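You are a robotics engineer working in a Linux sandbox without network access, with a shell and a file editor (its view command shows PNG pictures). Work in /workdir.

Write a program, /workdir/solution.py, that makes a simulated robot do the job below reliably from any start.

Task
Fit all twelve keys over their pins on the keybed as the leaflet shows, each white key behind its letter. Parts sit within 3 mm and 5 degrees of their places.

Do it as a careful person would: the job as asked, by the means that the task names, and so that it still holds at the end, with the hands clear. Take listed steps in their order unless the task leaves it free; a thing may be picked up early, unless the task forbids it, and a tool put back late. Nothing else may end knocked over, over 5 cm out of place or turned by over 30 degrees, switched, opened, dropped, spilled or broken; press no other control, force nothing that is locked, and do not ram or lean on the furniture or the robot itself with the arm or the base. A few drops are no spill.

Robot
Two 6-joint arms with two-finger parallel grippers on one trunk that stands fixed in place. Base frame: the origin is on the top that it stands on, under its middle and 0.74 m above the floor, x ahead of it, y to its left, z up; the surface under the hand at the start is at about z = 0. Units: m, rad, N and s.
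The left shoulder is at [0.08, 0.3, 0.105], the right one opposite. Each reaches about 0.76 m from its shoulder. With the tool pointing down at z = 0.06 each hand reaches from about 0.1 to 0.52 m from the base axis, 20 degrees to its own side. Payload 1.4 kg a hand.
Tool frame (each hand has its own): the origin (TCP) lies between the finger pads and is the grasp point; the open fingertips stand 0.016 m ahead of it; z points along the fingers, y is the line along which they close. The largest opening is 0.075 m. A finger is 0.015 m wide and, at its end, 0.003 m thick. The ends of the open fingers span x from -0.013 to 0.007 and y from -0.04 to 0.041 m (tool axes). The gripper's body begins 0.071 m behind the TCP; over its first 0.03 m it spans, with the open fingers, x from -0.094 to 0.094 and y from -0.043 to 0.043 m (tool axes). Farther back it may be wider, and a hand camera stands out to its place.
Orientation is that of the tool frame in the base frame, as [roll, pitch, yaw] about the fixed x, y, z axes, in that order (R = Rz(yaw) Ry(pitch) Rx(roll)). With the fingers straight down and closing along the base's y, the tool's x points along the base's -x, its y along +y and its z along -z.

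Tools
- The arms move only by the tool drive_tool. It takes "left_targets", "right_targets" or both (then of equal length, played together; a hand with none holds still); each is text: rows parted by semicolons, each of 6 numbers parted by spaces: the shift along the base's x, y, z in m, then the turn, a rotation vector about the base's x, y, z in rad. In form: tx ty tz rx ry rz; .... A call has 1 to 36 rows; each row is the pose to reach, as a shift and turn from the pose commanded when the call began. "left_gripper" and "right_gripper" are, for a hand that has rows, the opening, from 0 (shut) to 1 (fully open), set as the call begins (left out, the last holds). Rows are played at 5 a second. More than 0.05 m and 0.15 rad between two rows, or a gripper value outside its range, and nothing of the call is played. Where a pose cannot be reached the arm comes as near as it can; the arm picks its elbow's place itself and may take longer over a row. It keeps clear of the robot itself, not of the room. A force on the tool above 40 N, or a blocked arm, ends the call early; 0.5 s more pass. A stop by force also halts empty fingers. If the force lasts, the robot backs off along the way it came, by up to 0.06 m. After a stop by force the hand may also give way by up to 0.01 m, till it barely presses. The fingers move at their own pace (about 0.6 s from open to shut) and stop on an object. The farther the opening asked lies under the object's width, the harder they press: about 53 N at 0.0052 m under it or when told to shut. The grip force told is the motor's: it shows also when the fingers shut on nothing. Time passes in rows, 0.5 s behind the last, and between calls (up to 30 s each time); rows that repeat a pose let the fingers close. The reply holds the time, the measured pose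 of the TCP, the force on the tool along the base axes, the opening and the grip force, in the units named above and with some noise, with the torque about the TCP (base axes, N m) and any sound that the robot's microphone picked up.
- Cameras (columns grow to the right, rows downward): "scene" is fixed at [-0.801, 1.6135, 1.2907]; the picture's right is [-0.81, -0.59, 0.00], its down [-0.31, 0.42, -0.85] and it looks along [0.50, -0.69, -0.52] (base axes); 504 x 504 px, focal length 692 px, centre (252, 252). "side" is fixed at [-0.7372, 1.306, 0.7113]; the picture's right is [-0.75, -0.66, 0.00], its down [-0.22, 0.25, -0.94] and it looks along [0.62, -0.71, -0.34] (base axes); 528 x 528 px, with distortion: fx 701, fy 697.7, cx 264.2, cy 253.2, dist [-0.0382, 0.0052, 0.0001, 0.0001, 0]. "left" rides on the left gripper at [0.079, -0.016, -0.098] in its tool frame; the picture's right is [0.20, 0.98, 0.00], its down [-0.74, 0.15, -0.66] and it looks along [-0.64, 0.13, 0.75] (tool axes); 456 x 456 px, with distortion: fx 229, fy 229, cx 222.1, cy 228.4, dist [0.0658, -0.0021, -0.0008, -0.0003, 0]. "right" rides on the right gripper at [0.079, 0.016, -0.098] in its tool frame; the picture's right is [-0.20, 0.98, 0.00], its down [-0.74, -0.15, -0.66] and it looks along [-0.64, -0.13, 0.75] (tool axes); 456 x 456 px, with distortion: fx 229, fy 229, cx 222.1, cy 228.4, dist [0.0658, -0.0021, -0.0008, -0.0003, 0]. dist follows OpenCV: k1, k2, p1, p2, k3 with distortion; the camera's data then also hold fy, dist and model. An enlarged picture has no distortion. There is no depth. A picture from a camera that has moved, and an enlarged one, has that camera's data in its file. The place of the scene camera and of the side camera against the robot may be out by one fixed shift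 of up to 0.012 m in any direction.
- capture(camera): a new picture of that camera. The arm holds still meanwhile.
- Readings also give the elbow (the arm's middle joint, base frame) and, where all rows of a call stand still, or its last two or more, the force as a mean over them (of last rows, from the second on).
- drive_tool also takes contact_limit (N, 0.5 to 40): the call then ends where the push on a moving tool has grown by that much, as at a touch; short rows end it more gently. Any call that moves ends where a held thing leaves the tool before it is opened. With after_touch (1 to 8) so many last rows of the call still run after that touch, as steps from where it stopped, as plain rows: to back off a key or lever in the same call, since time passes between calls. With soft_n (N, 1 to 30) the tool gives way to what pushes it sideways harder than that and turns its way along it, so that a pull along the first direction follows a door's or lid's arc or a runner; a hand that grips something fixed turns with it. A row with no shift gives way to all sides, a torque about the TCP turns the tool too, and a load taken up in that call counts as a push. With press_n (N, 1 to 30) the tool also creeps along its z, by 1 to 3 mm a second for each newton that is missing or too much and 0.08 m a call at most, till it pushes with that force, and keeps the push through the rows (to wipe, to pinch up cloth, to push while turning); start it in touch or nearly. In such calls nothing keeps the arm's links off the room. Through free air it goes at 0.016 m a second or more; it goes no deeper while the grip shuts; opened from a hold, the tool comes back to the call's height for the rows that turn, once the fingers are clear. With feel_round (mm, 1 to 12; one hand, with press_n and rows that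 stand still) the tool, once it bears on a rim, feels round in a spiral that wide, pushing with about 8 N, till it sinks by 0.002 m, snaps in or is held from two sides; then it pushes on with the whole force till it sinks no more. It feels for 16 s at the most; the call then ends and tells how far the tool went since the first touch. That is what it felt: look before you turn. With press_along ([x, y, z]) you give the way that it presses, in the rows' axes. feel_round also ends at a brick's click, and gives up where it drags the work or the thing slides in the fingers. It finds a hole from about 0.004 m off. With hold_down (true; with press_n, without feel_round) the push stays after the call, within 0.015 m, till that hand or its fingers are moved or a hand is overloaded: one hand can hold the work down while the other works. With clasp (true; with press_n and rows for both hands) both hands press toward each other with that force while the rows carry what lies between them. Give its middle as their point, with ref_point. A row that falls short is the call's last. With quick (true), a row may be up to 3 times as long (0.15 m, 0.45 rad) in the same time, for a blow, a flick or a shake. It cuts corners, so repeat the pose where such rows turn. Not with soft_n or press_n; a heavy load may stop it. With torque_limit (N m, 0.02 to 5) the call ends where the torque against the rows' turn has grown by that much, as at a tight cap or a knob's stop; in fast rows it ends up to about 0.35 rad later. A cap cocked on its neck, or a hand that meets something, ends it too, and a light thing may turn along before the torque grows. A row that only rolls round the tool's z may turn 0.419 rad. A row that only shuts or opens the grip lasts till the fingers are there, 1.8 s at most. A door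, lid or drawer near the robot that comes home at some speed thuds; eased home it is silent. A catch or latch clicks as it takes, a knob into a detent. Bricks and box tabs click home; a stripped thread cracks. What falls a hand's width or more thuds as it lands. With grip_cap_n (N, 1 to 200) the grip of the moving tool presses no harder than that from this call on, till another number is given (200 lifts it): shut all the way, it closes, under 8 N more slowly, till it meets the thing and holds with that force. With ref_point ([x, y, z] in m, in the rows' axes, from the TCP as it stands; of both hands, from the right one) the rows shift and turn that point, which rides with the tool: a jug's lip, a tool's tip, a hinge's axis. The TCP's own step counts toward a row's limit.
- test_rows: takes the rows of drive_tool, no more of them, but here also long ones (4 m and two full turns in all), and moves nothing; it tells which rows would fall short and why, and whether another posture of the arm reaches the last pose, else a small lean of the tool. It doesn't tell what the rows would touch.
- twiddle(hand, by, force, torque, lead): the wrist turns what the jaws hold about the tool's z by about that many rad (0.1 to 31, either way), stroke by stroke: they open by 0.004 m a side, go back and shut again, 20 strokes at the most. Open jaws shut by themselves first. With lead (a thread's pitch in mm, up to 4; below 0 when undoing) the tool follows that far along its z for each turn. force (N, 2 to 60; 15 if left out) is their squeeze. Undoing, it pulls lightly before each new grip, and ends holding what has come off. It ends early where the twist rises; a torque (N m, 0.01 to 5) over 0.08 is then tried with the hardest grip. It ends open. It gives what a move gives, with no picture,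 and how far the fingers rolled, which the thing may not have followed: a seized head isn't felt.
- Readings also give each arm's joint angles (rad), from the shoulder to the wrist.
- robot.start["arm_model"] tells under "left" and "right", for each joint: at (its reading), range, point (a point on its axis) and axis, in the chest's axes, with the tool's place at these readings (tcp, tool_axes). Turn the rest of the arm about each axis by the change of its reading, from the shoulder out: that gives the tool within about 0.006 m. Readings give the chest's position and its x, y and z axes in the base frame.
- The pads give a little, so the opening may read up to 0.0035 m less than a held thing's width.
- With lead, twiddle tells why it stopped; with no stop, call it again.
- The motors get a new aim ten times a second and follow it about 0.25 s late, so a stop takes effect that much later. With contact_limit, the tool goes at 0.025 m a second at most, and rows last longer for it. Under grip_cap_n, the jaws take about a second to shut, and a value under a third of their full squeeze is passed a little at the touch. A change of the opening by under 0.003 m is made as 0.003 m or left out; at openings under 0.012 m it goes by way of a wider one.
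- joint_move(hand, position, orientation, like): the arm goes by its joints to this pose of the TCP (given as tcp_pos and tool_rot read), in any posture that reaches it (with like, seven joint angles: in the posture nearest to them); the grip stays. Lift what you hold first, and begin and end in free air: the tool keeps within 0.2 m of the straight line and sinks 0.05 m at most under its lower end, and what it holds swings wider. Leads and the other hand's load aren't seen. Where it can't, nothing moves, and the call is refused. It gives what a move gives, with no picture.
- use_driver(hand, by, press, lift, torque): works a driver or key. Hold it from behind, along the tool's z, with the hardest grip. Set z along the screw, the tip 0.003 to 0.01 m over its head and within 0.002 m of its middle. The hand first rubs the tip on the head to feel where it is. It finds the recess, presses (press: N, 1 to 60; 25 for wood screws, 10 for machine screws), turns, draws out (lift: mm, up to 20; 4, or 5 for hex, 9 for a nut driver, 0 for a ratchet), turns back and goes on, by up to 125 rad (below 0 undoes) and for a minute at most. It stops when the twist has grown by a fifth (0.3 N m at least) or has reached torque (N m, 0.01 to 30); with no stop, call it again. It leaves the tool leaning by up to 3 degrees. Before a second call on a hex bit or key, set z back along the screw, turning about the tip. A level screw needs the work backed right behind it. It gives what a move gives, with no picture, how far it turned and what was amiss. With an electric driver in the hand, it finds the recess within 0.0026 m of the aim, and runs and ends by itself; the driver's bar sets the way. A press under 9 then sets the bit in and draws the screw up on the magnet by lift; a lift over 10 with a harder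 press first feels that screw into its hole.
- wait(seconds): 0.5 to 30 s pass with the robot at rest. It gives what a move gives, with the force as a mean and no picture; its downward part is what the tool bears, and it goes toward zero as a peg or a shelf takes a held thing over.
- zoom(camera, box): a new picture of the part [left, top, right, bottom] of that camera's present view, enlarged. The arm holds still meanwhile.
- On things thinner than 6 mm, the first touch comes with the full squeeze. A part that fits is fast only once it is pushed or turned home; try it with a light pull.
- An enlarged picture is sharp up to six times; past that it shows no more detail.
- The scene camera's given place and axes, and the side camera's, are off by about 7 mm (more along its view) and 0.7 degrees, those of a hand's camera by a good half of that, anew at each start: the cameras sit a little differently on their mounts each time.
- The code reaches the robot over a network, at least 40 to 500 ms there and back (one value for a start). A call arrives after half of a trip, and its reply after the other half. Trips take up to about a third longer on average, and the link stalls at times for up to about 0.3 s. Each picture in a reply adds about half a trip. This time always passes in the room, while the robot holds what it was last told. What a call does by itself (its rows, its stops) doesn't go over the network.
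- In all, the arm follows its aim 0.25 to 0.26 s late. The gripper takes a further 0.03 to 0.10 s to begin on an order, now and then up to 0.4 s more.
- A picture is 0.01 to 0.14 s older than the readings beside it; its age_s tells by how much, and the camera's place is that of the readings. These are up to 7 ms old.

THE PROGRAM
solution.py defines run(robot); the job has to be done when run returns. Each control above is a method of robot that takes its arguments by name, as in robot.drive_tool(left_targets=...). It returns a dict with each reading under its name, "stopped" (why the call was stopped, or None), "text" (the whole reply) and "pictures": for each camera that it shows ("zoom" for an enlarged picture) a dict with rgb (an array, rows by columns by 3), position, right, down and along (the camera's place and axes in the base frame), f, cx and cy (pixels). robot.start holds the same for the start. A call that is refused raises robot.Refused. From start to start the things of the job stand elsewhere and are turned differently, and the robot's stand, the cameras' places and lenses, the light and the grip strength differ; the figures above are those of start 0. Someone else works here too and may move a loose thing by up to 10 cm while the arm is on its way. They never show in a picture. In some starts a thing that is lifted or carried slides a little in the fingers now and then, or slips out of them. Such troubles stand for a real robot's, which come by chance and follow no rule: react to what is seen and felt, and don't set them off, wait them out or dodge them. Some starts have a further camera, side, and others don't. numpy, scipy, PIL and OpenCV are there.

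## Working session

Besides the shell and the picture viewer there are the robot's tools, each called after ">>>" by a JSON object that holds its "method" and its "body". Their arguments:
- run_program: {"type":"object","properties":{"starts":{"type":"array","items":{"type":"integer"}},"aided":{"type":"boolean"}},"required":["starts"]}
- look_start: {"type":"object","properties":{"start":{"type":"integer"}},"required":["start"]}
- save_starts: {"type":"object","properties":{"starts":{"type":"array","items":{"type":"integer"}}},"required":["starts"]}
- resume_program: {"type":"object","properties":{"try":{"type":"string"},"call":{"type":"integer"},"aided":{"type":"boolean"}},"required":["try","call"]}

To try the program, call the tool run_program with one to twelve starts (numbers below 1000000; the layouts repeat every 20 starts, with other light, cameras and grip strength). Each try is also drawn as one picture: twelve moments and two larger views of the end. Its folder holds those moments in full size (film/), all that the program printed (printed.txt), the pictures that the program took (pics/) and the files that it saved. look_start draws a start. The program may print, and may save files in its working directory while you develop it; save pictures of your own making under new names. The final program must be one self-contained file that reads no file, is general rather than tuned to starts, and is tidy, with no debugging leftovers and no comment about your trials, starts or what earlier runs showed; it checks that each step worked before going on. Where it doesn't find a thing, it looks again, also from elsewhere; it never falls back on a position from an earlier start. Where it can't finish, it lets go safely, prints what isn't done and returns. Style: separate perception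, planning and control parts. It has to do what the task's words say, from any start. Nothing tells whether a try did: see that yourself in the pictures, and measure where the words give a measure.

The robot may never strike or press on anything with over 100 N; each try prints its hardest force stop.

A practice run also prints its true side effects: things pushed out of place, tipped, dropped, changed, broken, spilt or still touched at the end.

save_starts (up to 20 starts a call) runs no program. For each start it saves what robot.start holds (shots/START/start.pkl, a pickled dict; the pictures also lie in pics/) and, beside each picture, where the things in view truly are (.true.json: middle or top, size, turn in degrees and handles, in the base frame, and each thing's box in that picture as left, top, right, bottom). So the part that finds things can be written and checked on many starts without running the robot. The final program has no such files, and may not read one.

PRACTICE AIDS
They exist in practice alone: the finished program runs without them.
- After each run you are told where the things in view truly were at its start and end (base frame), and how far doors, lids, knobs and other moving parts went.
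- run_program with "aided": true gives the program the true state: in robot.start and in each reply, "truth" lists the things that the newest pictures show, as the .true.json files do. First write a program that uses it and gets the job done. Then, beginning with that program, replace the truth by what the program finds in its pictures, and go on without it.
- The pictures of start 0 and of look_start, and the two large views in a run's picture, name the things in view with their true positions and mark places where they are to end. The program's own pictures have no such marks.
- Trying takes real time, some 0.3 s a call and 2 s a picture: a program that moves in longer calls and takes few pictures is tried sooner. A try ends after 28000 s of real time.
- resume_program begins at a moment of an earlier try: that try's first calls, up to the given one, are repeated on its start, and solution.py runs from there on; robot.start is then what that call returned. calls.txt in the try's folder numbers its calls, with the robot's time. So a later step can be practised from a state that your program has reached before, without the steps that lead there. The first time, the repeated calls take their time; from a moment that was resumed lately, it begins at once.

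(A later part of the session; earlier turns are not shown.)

View /workdir/pics/m.png

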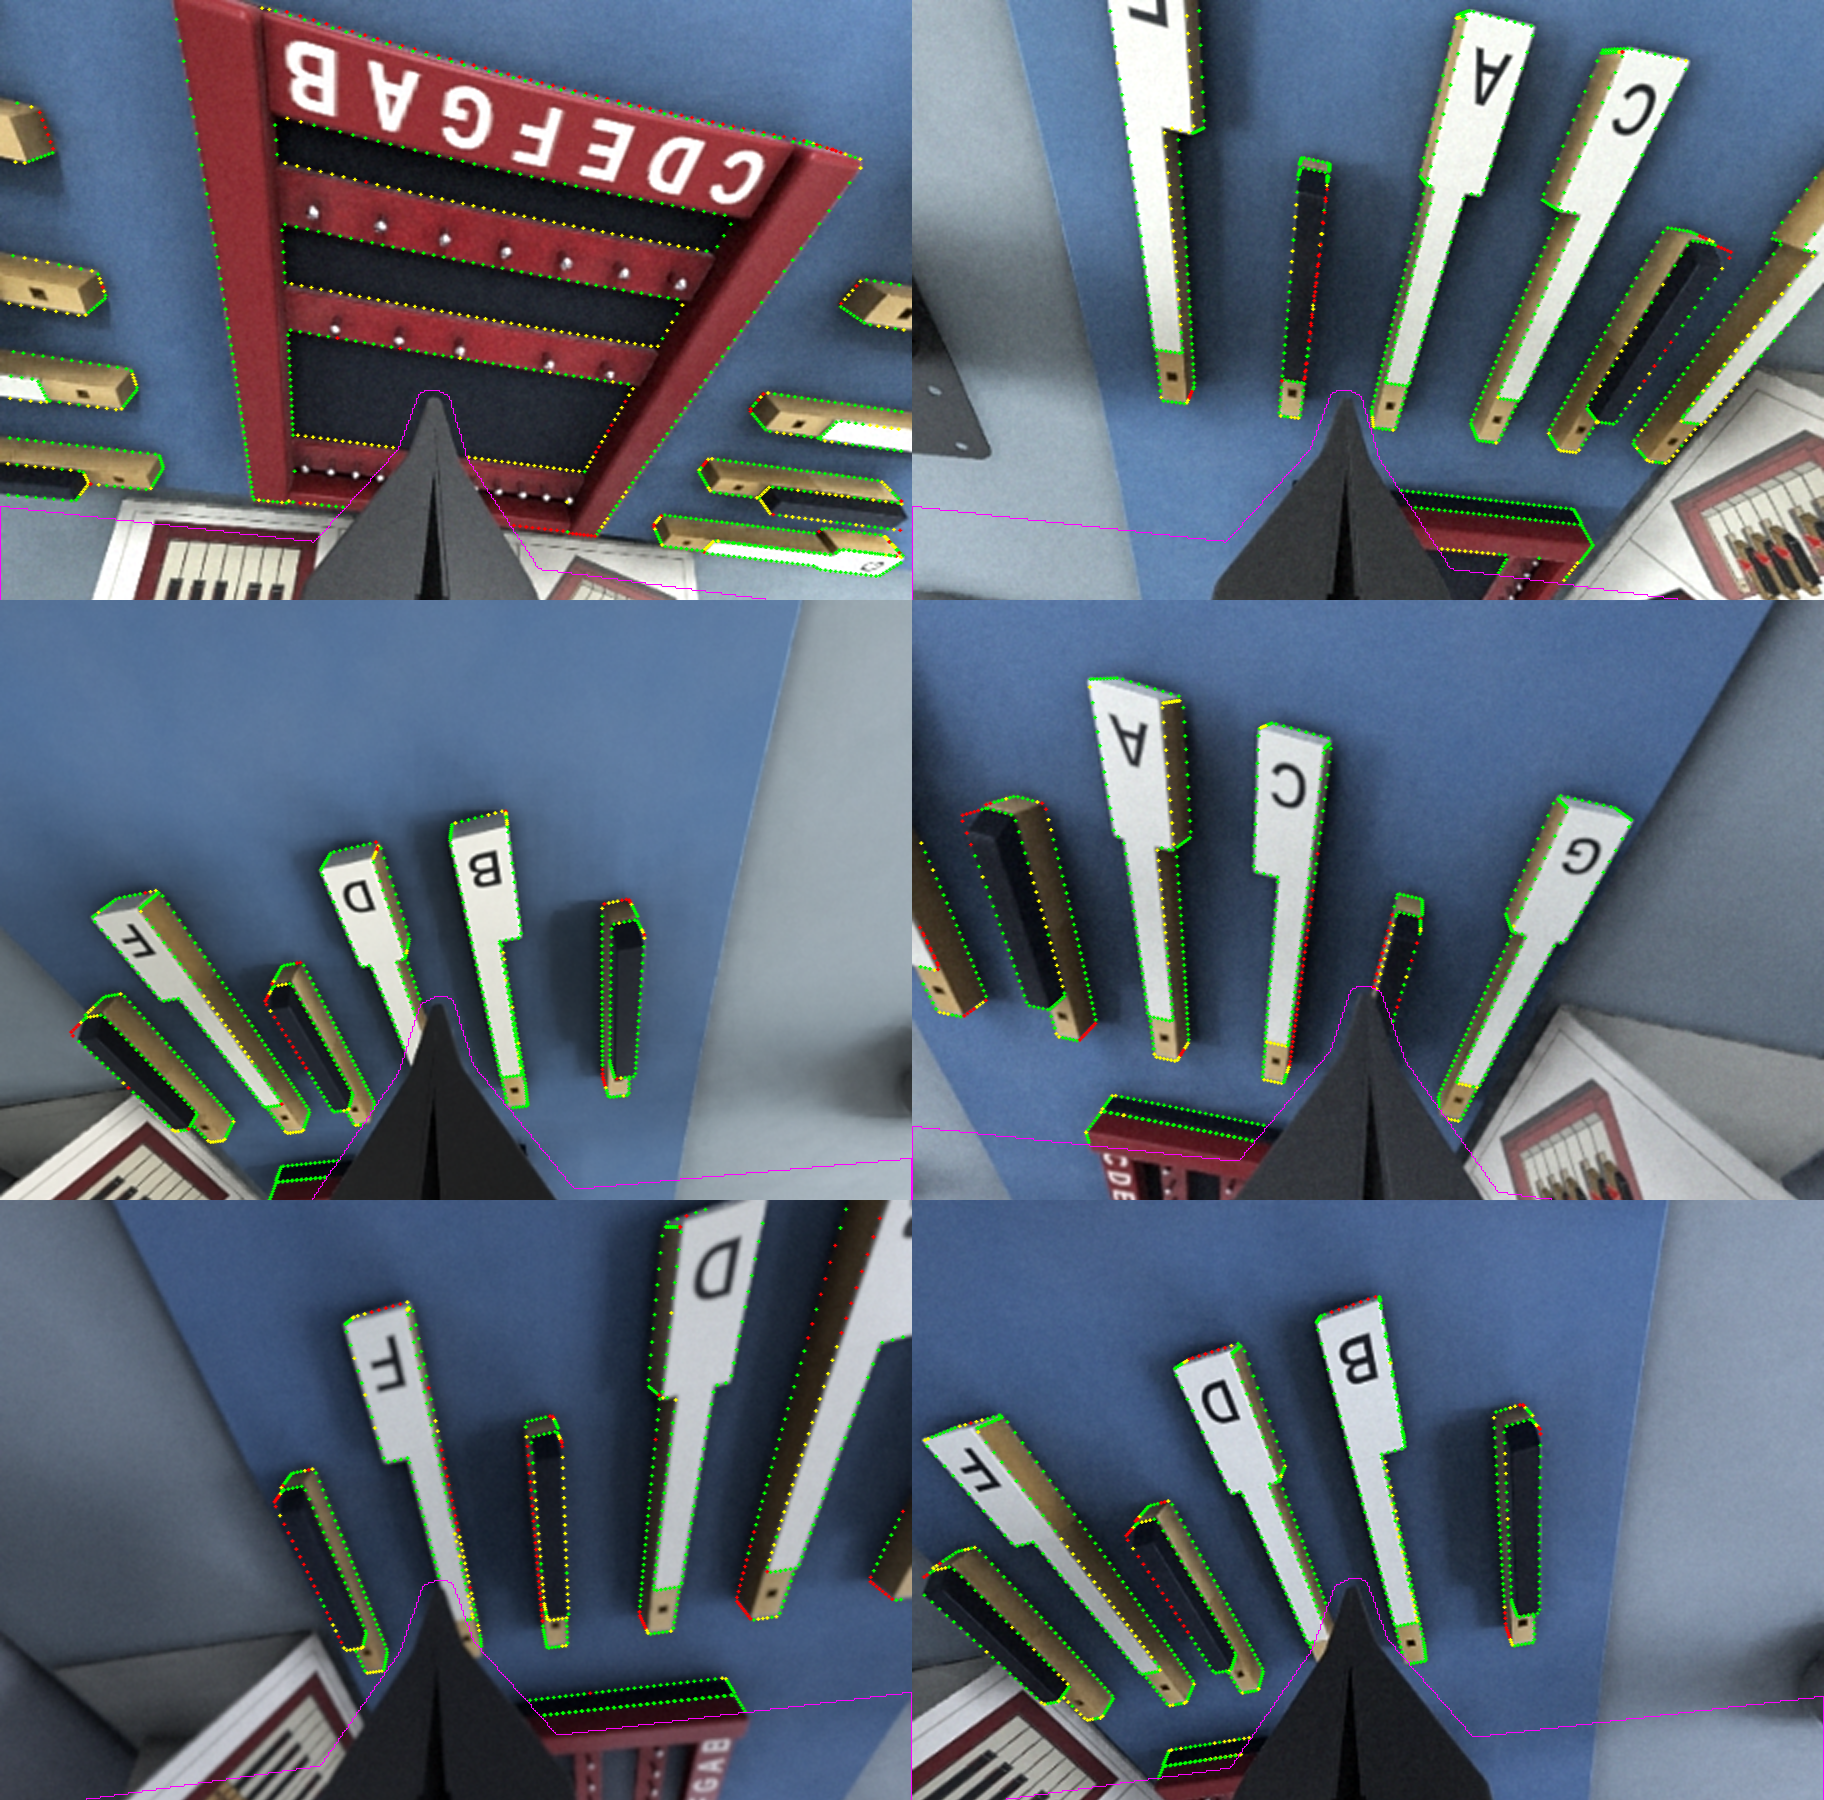

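```bash
cd /workdir && ls -la . src dev exp && cat src/a_base.py
```

```text
.:
total 48
drwxr-xr-x  9 agent agent 4096 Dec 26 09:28 .
drwxr-xr-x 22 root  root  4096 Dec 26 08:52 ..
drwxr-xr-x  2 agent agent 4096 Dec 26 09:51 dev
drwxr-xr-x  2 agent agent 4096 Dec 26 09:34 exp
-rw-r--r--  1 agent agent  601 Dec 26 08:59 mont.py
drwxr-xr-x  2 agent agent 4096 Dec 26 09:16 pics
drwxr-xr-x 16 agent agent 4096 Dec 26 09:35 runs
drwxr-xr-x 22 agent agent 4096 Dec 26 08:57 shots
-rw-r--r--  1 agent agent 4368 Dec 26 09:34 solution.py
drwxr-xr-x  2 agent agent 4096 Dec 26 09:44 src
drwxr-xr-x  3 agent agent 4096 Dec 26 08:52 start0

dev:
total 89388
drwxr-xr-x 2 agent agent     4096 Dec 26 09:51 .
drwxr-xr-x 9 agent agent     4096 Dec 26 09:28 ..
-rw-r--r-- 1 agent agent     2918 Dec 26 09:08 ba0.py
-rw-r--r-- 1 agent agent     2685 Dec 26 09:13 ba1.pkl
-rw-r--r-- 1 agent agent     3220 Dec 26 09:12 ba1.py
-rw-r--r-- 1 agent agent     2738 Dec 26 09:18 ba2.pkl
-rw-r--r-- 1 agent agent     4303 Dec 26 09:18 ba2.py
-rw-r--r-- 1 agent agent     2974 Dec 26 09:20 ba3.pkl
-rw-r--r-- 1 agent agent     4028 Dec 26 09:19 ba3.py
-rw-r--r-- 1 agent agent     6631 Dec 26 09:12 core.py
-rw-r--r-- 1 agent agent      981 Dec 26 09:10 fing.py
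-rw-r--r-- 1 agent agent     3478 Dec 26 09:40 fing2.py
-rw-r--r-- 1 agent agent 89954720 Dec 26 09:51 gt.pkl
-rw-r--r-- 1 agent agent     2282 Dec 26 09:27 kin1.py
-rw-r--r-- 1 agent agent     1043 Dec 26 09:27 kin2.py
-rw-r--r-- 1 agent agent  1478528 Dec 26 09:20 letters.npy
-rw-r--r-- 1 agent agent     1722 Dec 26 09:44 lib.py
-rw-r--r-- 1 agent agent     2789 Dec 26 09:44 mounts.pkl
-rw-r--r-- 1 agent agent      729 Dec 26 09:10 pins.py
-rw-r--r-- 1 agent agent      273 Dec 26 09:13 rect1.py
-rw-r--r-- 1 agent agent     2458 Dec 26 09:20 rect2.py
-rw-r--r-- 1 agent agent     1268 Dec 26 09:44 t1.py
-rw-r--r-- 1 agent agent     1569 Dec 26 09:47 t2.py
-rw-r--r-- 1 agent agent     1986 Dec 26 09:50 t3.py

exp:
total 36
drwxr-xr-x 2 agent agent 4096 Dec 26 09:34 .
drwxr-xr-x 9 agent agent 4096 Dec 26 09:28 ..
-rw-r--r-- 1 agent agent 2014 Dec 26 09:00 base.py
-rw-r--r-- 1 agent agent  960 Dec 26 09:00 e1.py
-rw-r--r-- 1 agent agent  962 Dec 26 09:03 e2.py
-rw-r--r-- 1 agent agent 1734 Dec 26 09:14 e3.py
-rw-r--r-- 1 agent agent 2110 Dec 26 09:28 e4.py
-rw-r--r-- 1 agent agent 1024 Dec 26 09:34 e5.py
-rw-r--r-- 1 agent agent 1330 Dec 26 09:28 kin.py

src:
total 48
drwxr-xr-x 2 agent agent  4096 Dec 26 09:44 .
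drwxr-xr-x 9 agent agent  4096 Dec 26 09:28 ..
-rw-r--r-- 1 agent agent 10495 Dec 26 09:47 a_base.py
-rw-r--r-- 1 agent agent 25807 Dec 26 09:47 b_see.py
"""Fit the twelve keys of a piano kit over the pins of its keybed.

The hand cameras find the keybed and the keys by matching box models to the edges in their pictures. Every
such match also corrects the arm's own idea of where it is. A key is taken from above, aligned over its pins by
sight, lowered, let go and looked at again. A key that the placing hand can't reach is first laid down for it by
the other hand.

Lengths are in mm and angles in rad. Poses are 4 x 4 matrices. The world frame has the base's axes and its z = 0
on top of the kit board. A twist is a shift followed by a rotation vector.
"""
from dataclasses import dataclass, field
from itertools import product

import cv2
import numpy as np
from scipy.spatial.transform import Rotation

# ======================================================================================================================
# Geometry
# ======================================================================================================================

DEG = np.pi / 180


def pose(shift=(0, 0, 0), turn=(0, 0, 0)):
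    """The pose with this origin and this rotation, given as a vector or a matrix."""
    turn = np.array(turn, float)
    result = np.eye(4)
    result[:3, :3] = turn if turn.ndim == 2 else cv2.Rodrigues(turn)[0]
    result[:3, 3] = shift
    return result


def nearest_rotation(axes):
    return Rotation.from_matrix(np.transpose(axes)).as_matrix()


def flat(x, y, yaw, z=0.0):
    return pose((x, y, z), (0, 0, yaw))


def inverse(frame):
    return pose(-frame[:3, :3].T @ frame[:3, 3], frame[:3, :3].T)


def apply(frame, points):
    return np.asarray(points, float) @ frame[:3, :3].T + frame[:3, 3]


def from_twist(twist):
    return pose(twist[:3], twist[3:])


def to_twist(frame):
    return np.r_[frame[:3, 3], Rotation.from_matrix(frame[:3, :3]).as_rotvec()]


def difference(goal, start):
    """The shift and the turn from one pose to another, both along the outer frame's axes."""
    return to_twist(pose(goal[:3, 3] - start[:3, 3], goal[:3, :3] @ start[:3, :3].T))


def moved(frame, step):
    return pose(frame[:3, 3] + step[:3], from_twist(step)[:3, :3] @ frame[:3, :3])


def raised(frame, height):
    return pose((0, 0, height)) @ frame


def between(start, goal, share):
    return moved(start, share * difference(goal, start))


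def heading(frame):
    return np.arctan2(frame[1, 0], frame[0, 0])


def adjoint(frame):
    """The matrix that takes a twist in this frame's axes to the outer frame's."""
    turn = frame[:3, :3]
    return np.block([[turn, np.cross(frame[:3, 3], turn.T).T], [np.zeros((3, 3)), turn]])


def unit(vectors):
    return vectors / np.maximum(np.linalg.norm(vectors, axis=-1, keepdims=True), 1e-9)


def spread(shift, degrees):
    """The covariance of a twist whose parts are uncertain by so many mm and degrees."""
    return np.diag(np.r_[np.ones(3) * shift, np.ones(3) * degrees * DEG] ** 2)


def grid(low, high, spacing):
    """The middles of the cells, about this wide, that fill a box."""
    counts = [max(1, round((b - a) / spacing)) for a, b in zip(low, high)]
    axes = [a + (b - a) * (np.arange(n) + 0.5) / n for a, b, n in zip(low, high, counts)]
    return np.stack(np.meshgrid(*axes, indexing="ij"), -1).reshape(-1, len(axes))


def enter_boxes(low, high, origins, directions):
    """For each ray and box, how far along the ray it enters the box; infinite where it misses."""
    rate = 1 / np.where(np.abs(directions) < 1e-9, 1e-9, directions)[:, None]
    first, second = (low - origins[:, None]) * rate, (high - origins[:, None]) * rate
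    near, far = np.minimum(first, second).max(2), np.maximum(first, second).min(2)
    return np.where((near < far) & (near > 0), near, np.inf)


class Chain:
    """An arm's kinematics as its readings tell them."""

    def __init__(self, start, side):
        model = start["arm_model"][side]
        self.used = [index for index, axis in enumerate(model["axis"]) if any(axis)]
        chest = pose(np.array(start["chest position"]) * 1000, nearest_rotation(start["chest axes"]))
        self.rest = np.array(model["at"])[self.used]
        self.limits = np.array(model["range"])[self.used]
        self.axes = unit(np.array(model["axis"])[self.used] @ chest[:3, :3].T)
        self.points = apply(chest, np.array(model["point"])[self.used] * 1000)
        self.rest_tool = chest @ pose(np.array(model["tcp"]) * 1000, nearest_rotation(model["tool_axes"]))

    def forward(self, angles):
        """The tool's pose, and its shift and turn for a unit turn of each joint."""
        frame, axes, points = np.eye(4), [], []
        for axis, point, angle in zip(self.axes, self.points, angles - self.rest):
            axes.append(frame[:3, :3] @ axis)
            points.append(apply(frame, point))
            frame = frame @ pose(point, axis * angle) @ pose(-point)
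        frame = frame @ self.rest_tool
        return frame, np.c_[np.cross(axes, frame[:3, 3] - np.array(points)), axes].T

    def solve(self, goal):
        """The joint angles, in the arm's usual posture, that put the tool at the goal; None if it is too far."""
        angles = self.rest.copy()
        wanted, present = goal[:2, 3] - self.points[0, :2], self.rest_tool[:2, 3] - self.points[0, :2]
        angles[0] += self.axes[0, 2] * (np.arctan2(*wanted[::-1]) - np.arctan2(*present[::-1]))
        for _ in range(20):
            frame, slopes = self.forward(angles)
            step = np.linalg.lstsq(slopes, difference(goal, frame), rcond=None)[0]
            if np.abs(step).max() < 1e-5:
                return angles
            angles += step * min(1.0, 0.5 / np.abs(step).max())
        return None

    def margin(self, angles):
        """How far the joints are from their ends."""
        return -1.0 if angles is None else min((angles - self.limits[:, 0]).min(), (self.limits[:, 1] - angles).min())


# ======================================================================================================================
# The kit and the gripper
# ======================================================================================================================

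BOARD, FELT, SLATE, IVORY, WOOD, EBONY, UNSEEN, OTHER = range(8)
COLOURS = np.array([(65, 98, 150), (130, 38, 48), (32, 36, 48), (215, 215, 215), (165, 130, 80), (28, 30, 38)], float)
BOARD_THICKNESS = 12.0


class Shape:
    """Painted boxes, each as (x range, y range, z range, paint, edge radius), and points along their edges."""

    def __init__(self, boxes):
        ranges = np.array([box[:3] for box in boxes], float)
        self.low, self.high = ranges[:, :, 0], ranges[:, :, 1]
        self.paint = np.array([box[3] for box in boxes])
        self.bounds = self.low.min(0), self.high.max(0)
        self.size = self.bounds[1] - self.bounds[0]
        self.centre = np.mean(self.bounds, 0)
        self.corners = np.array([corner for box in ranges for corner in product(*box)])
        edges = []
        for index, (low, high, box) in enumerate(zip(self.low, self.high, boxes)):
            for axis, signs in product(range(3), product((-1, 1), repeat=2)):
                outward = np.insert(np.array(signs, float), axis, 0)
                length = high[axis] - low[axis]
                count = round(length / np.clip(length / 8, 2.0, 4.0))
                for share in (np.arange(count) + 0.5) / max(count, 1):
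                    point = np.where(outward > 0, high, low)
                    point[axis] = low[axis] + share * length
                    edges.append((point, np.eye(3)[axis], outward, box[4], index))
        self.edge, self.tangent, self.outward, self.radius, self.edge_box = map(np.array, zip(*edges))

    def cast(self, origins, directions):
        """How far along each ray the shape is met, and at which box."""
        distance, box = np.full(len(directions), np.inf), np.zeros(len(directions), int)
        near = np.isfinite(enter_boxes(*self.bounds, origins, directions)[:, 0])
        entries = enter_boxes(self.low, self.high, origins[near], directions[near])
        distance[near], box[near] = entries.min(1), entries.argmin(1)
        return distance, box


# A key's frame: the origin is under the middle of its front end, x points to its rear and z up.
TAIL_OFFSETS = {"C": 5.05, "D": 0.0, "E": -5.05, "F": 5.05, "G": 1.7, "A": -1.7, "B": -5.05}
BLACK = "black"
LETTER_AREA = (4.0, -9.5), (28.0, 9.5)


def white_key(offset):
    head, tail = (-11.2, 11.2), (offset - 6.15, offset + 6.15)
    return Shape([((0, 46.7), head, (18, 20), IVORY, 0.3), ((46.7, 134.8), tail, (18, 20), IVORY, 0.3),
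                  ((0, 0.8), head, (0, 18), IVORY, 0), ((0.8, 46.7), head, (0, 18), WOOD, 0),
                  ((46.7, 165), tail, (0, 18), WOOD, 0)])


KEY_SHAPES = {letter: white_key(offset) for letter, offset in TAIL_OFFSETS.items()}
KEY_SHAPES[BLACK] = Shape([((0.5, 85.8), (-5.25, 5.25), (18, 31.7), EBONY, 1.0),
                           ((0, 116), (-5.7, 5.7), (0, 18), WOOD, 0)])

# The keybed's frame: the origin is under its middle, x points away from the lettered slip and z up.
KEYBED_SHAPE = Shape([((-100.8, 100.8), (-104, 104), (0, 14), SLATE, 1.0),
                      ((-101, 101), (84.25, 104), (14, 33.5), FELT, 2.8),
                      ((-101, 101), (-104, -84.25), (14, 33.5), FELT, 2.8),
                      ((-101.1, -79.1), (-84.25, 84.25), (14, 25.8), FELT, 0.5),
                      ((91.05, 101.4), (-84.25, 84.25), (14, 31.9), FELT, 2.5),
                      ((-64.2, -46.1), (-84.25, 84.25), (14, 20), FELT, 0.2),
                      ((-21.2, -2.9), (-84.25, 84.25), (14, 20), FELT, 0.2),
                      ((64.1, 82.3), (-84.25, 84.25), (14, 20), FELT, 0.2)])
PIN_LENGTH = 11.0


@dataclass(eq=False)
class Seat:
    name: str
    kind: str
    pose: np.ndarray


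# In the leaflet's order: the white keys from C to B, then the black ones.
SEATS = [Seat(letter, letter, pose((-76.9, (3 - place) * 23.5, 20))) for place, letter in enumerate("CDEFGAB")]
SEATS += [Seat(letter + " sharp", BLACK, pose((-27.8, side, 20)))
          for letter, side in zip("CDFGA", (61.2, 32.8, -8.4, -35.25, -62.1))]

# The outline of the finger on the tool's +y side when shut, from its knuckle round the tip to its far edge.
FINGER = np.array([(5.6, 22.9, -47.9), (5.55, 7.7, -11.6), (5.4, 2.8, 16.1), (5.6, 0.1, 16.1), (-5.85, -0.1, 15.0),
                   (-53.3, 1.75, -31.7)])
FINGERTIP = 16.0
FULL_OPENING = 75.0
POINTING_DOWN = pose(turn=np.diag([-1.0, 1.0, -1.0]))
```

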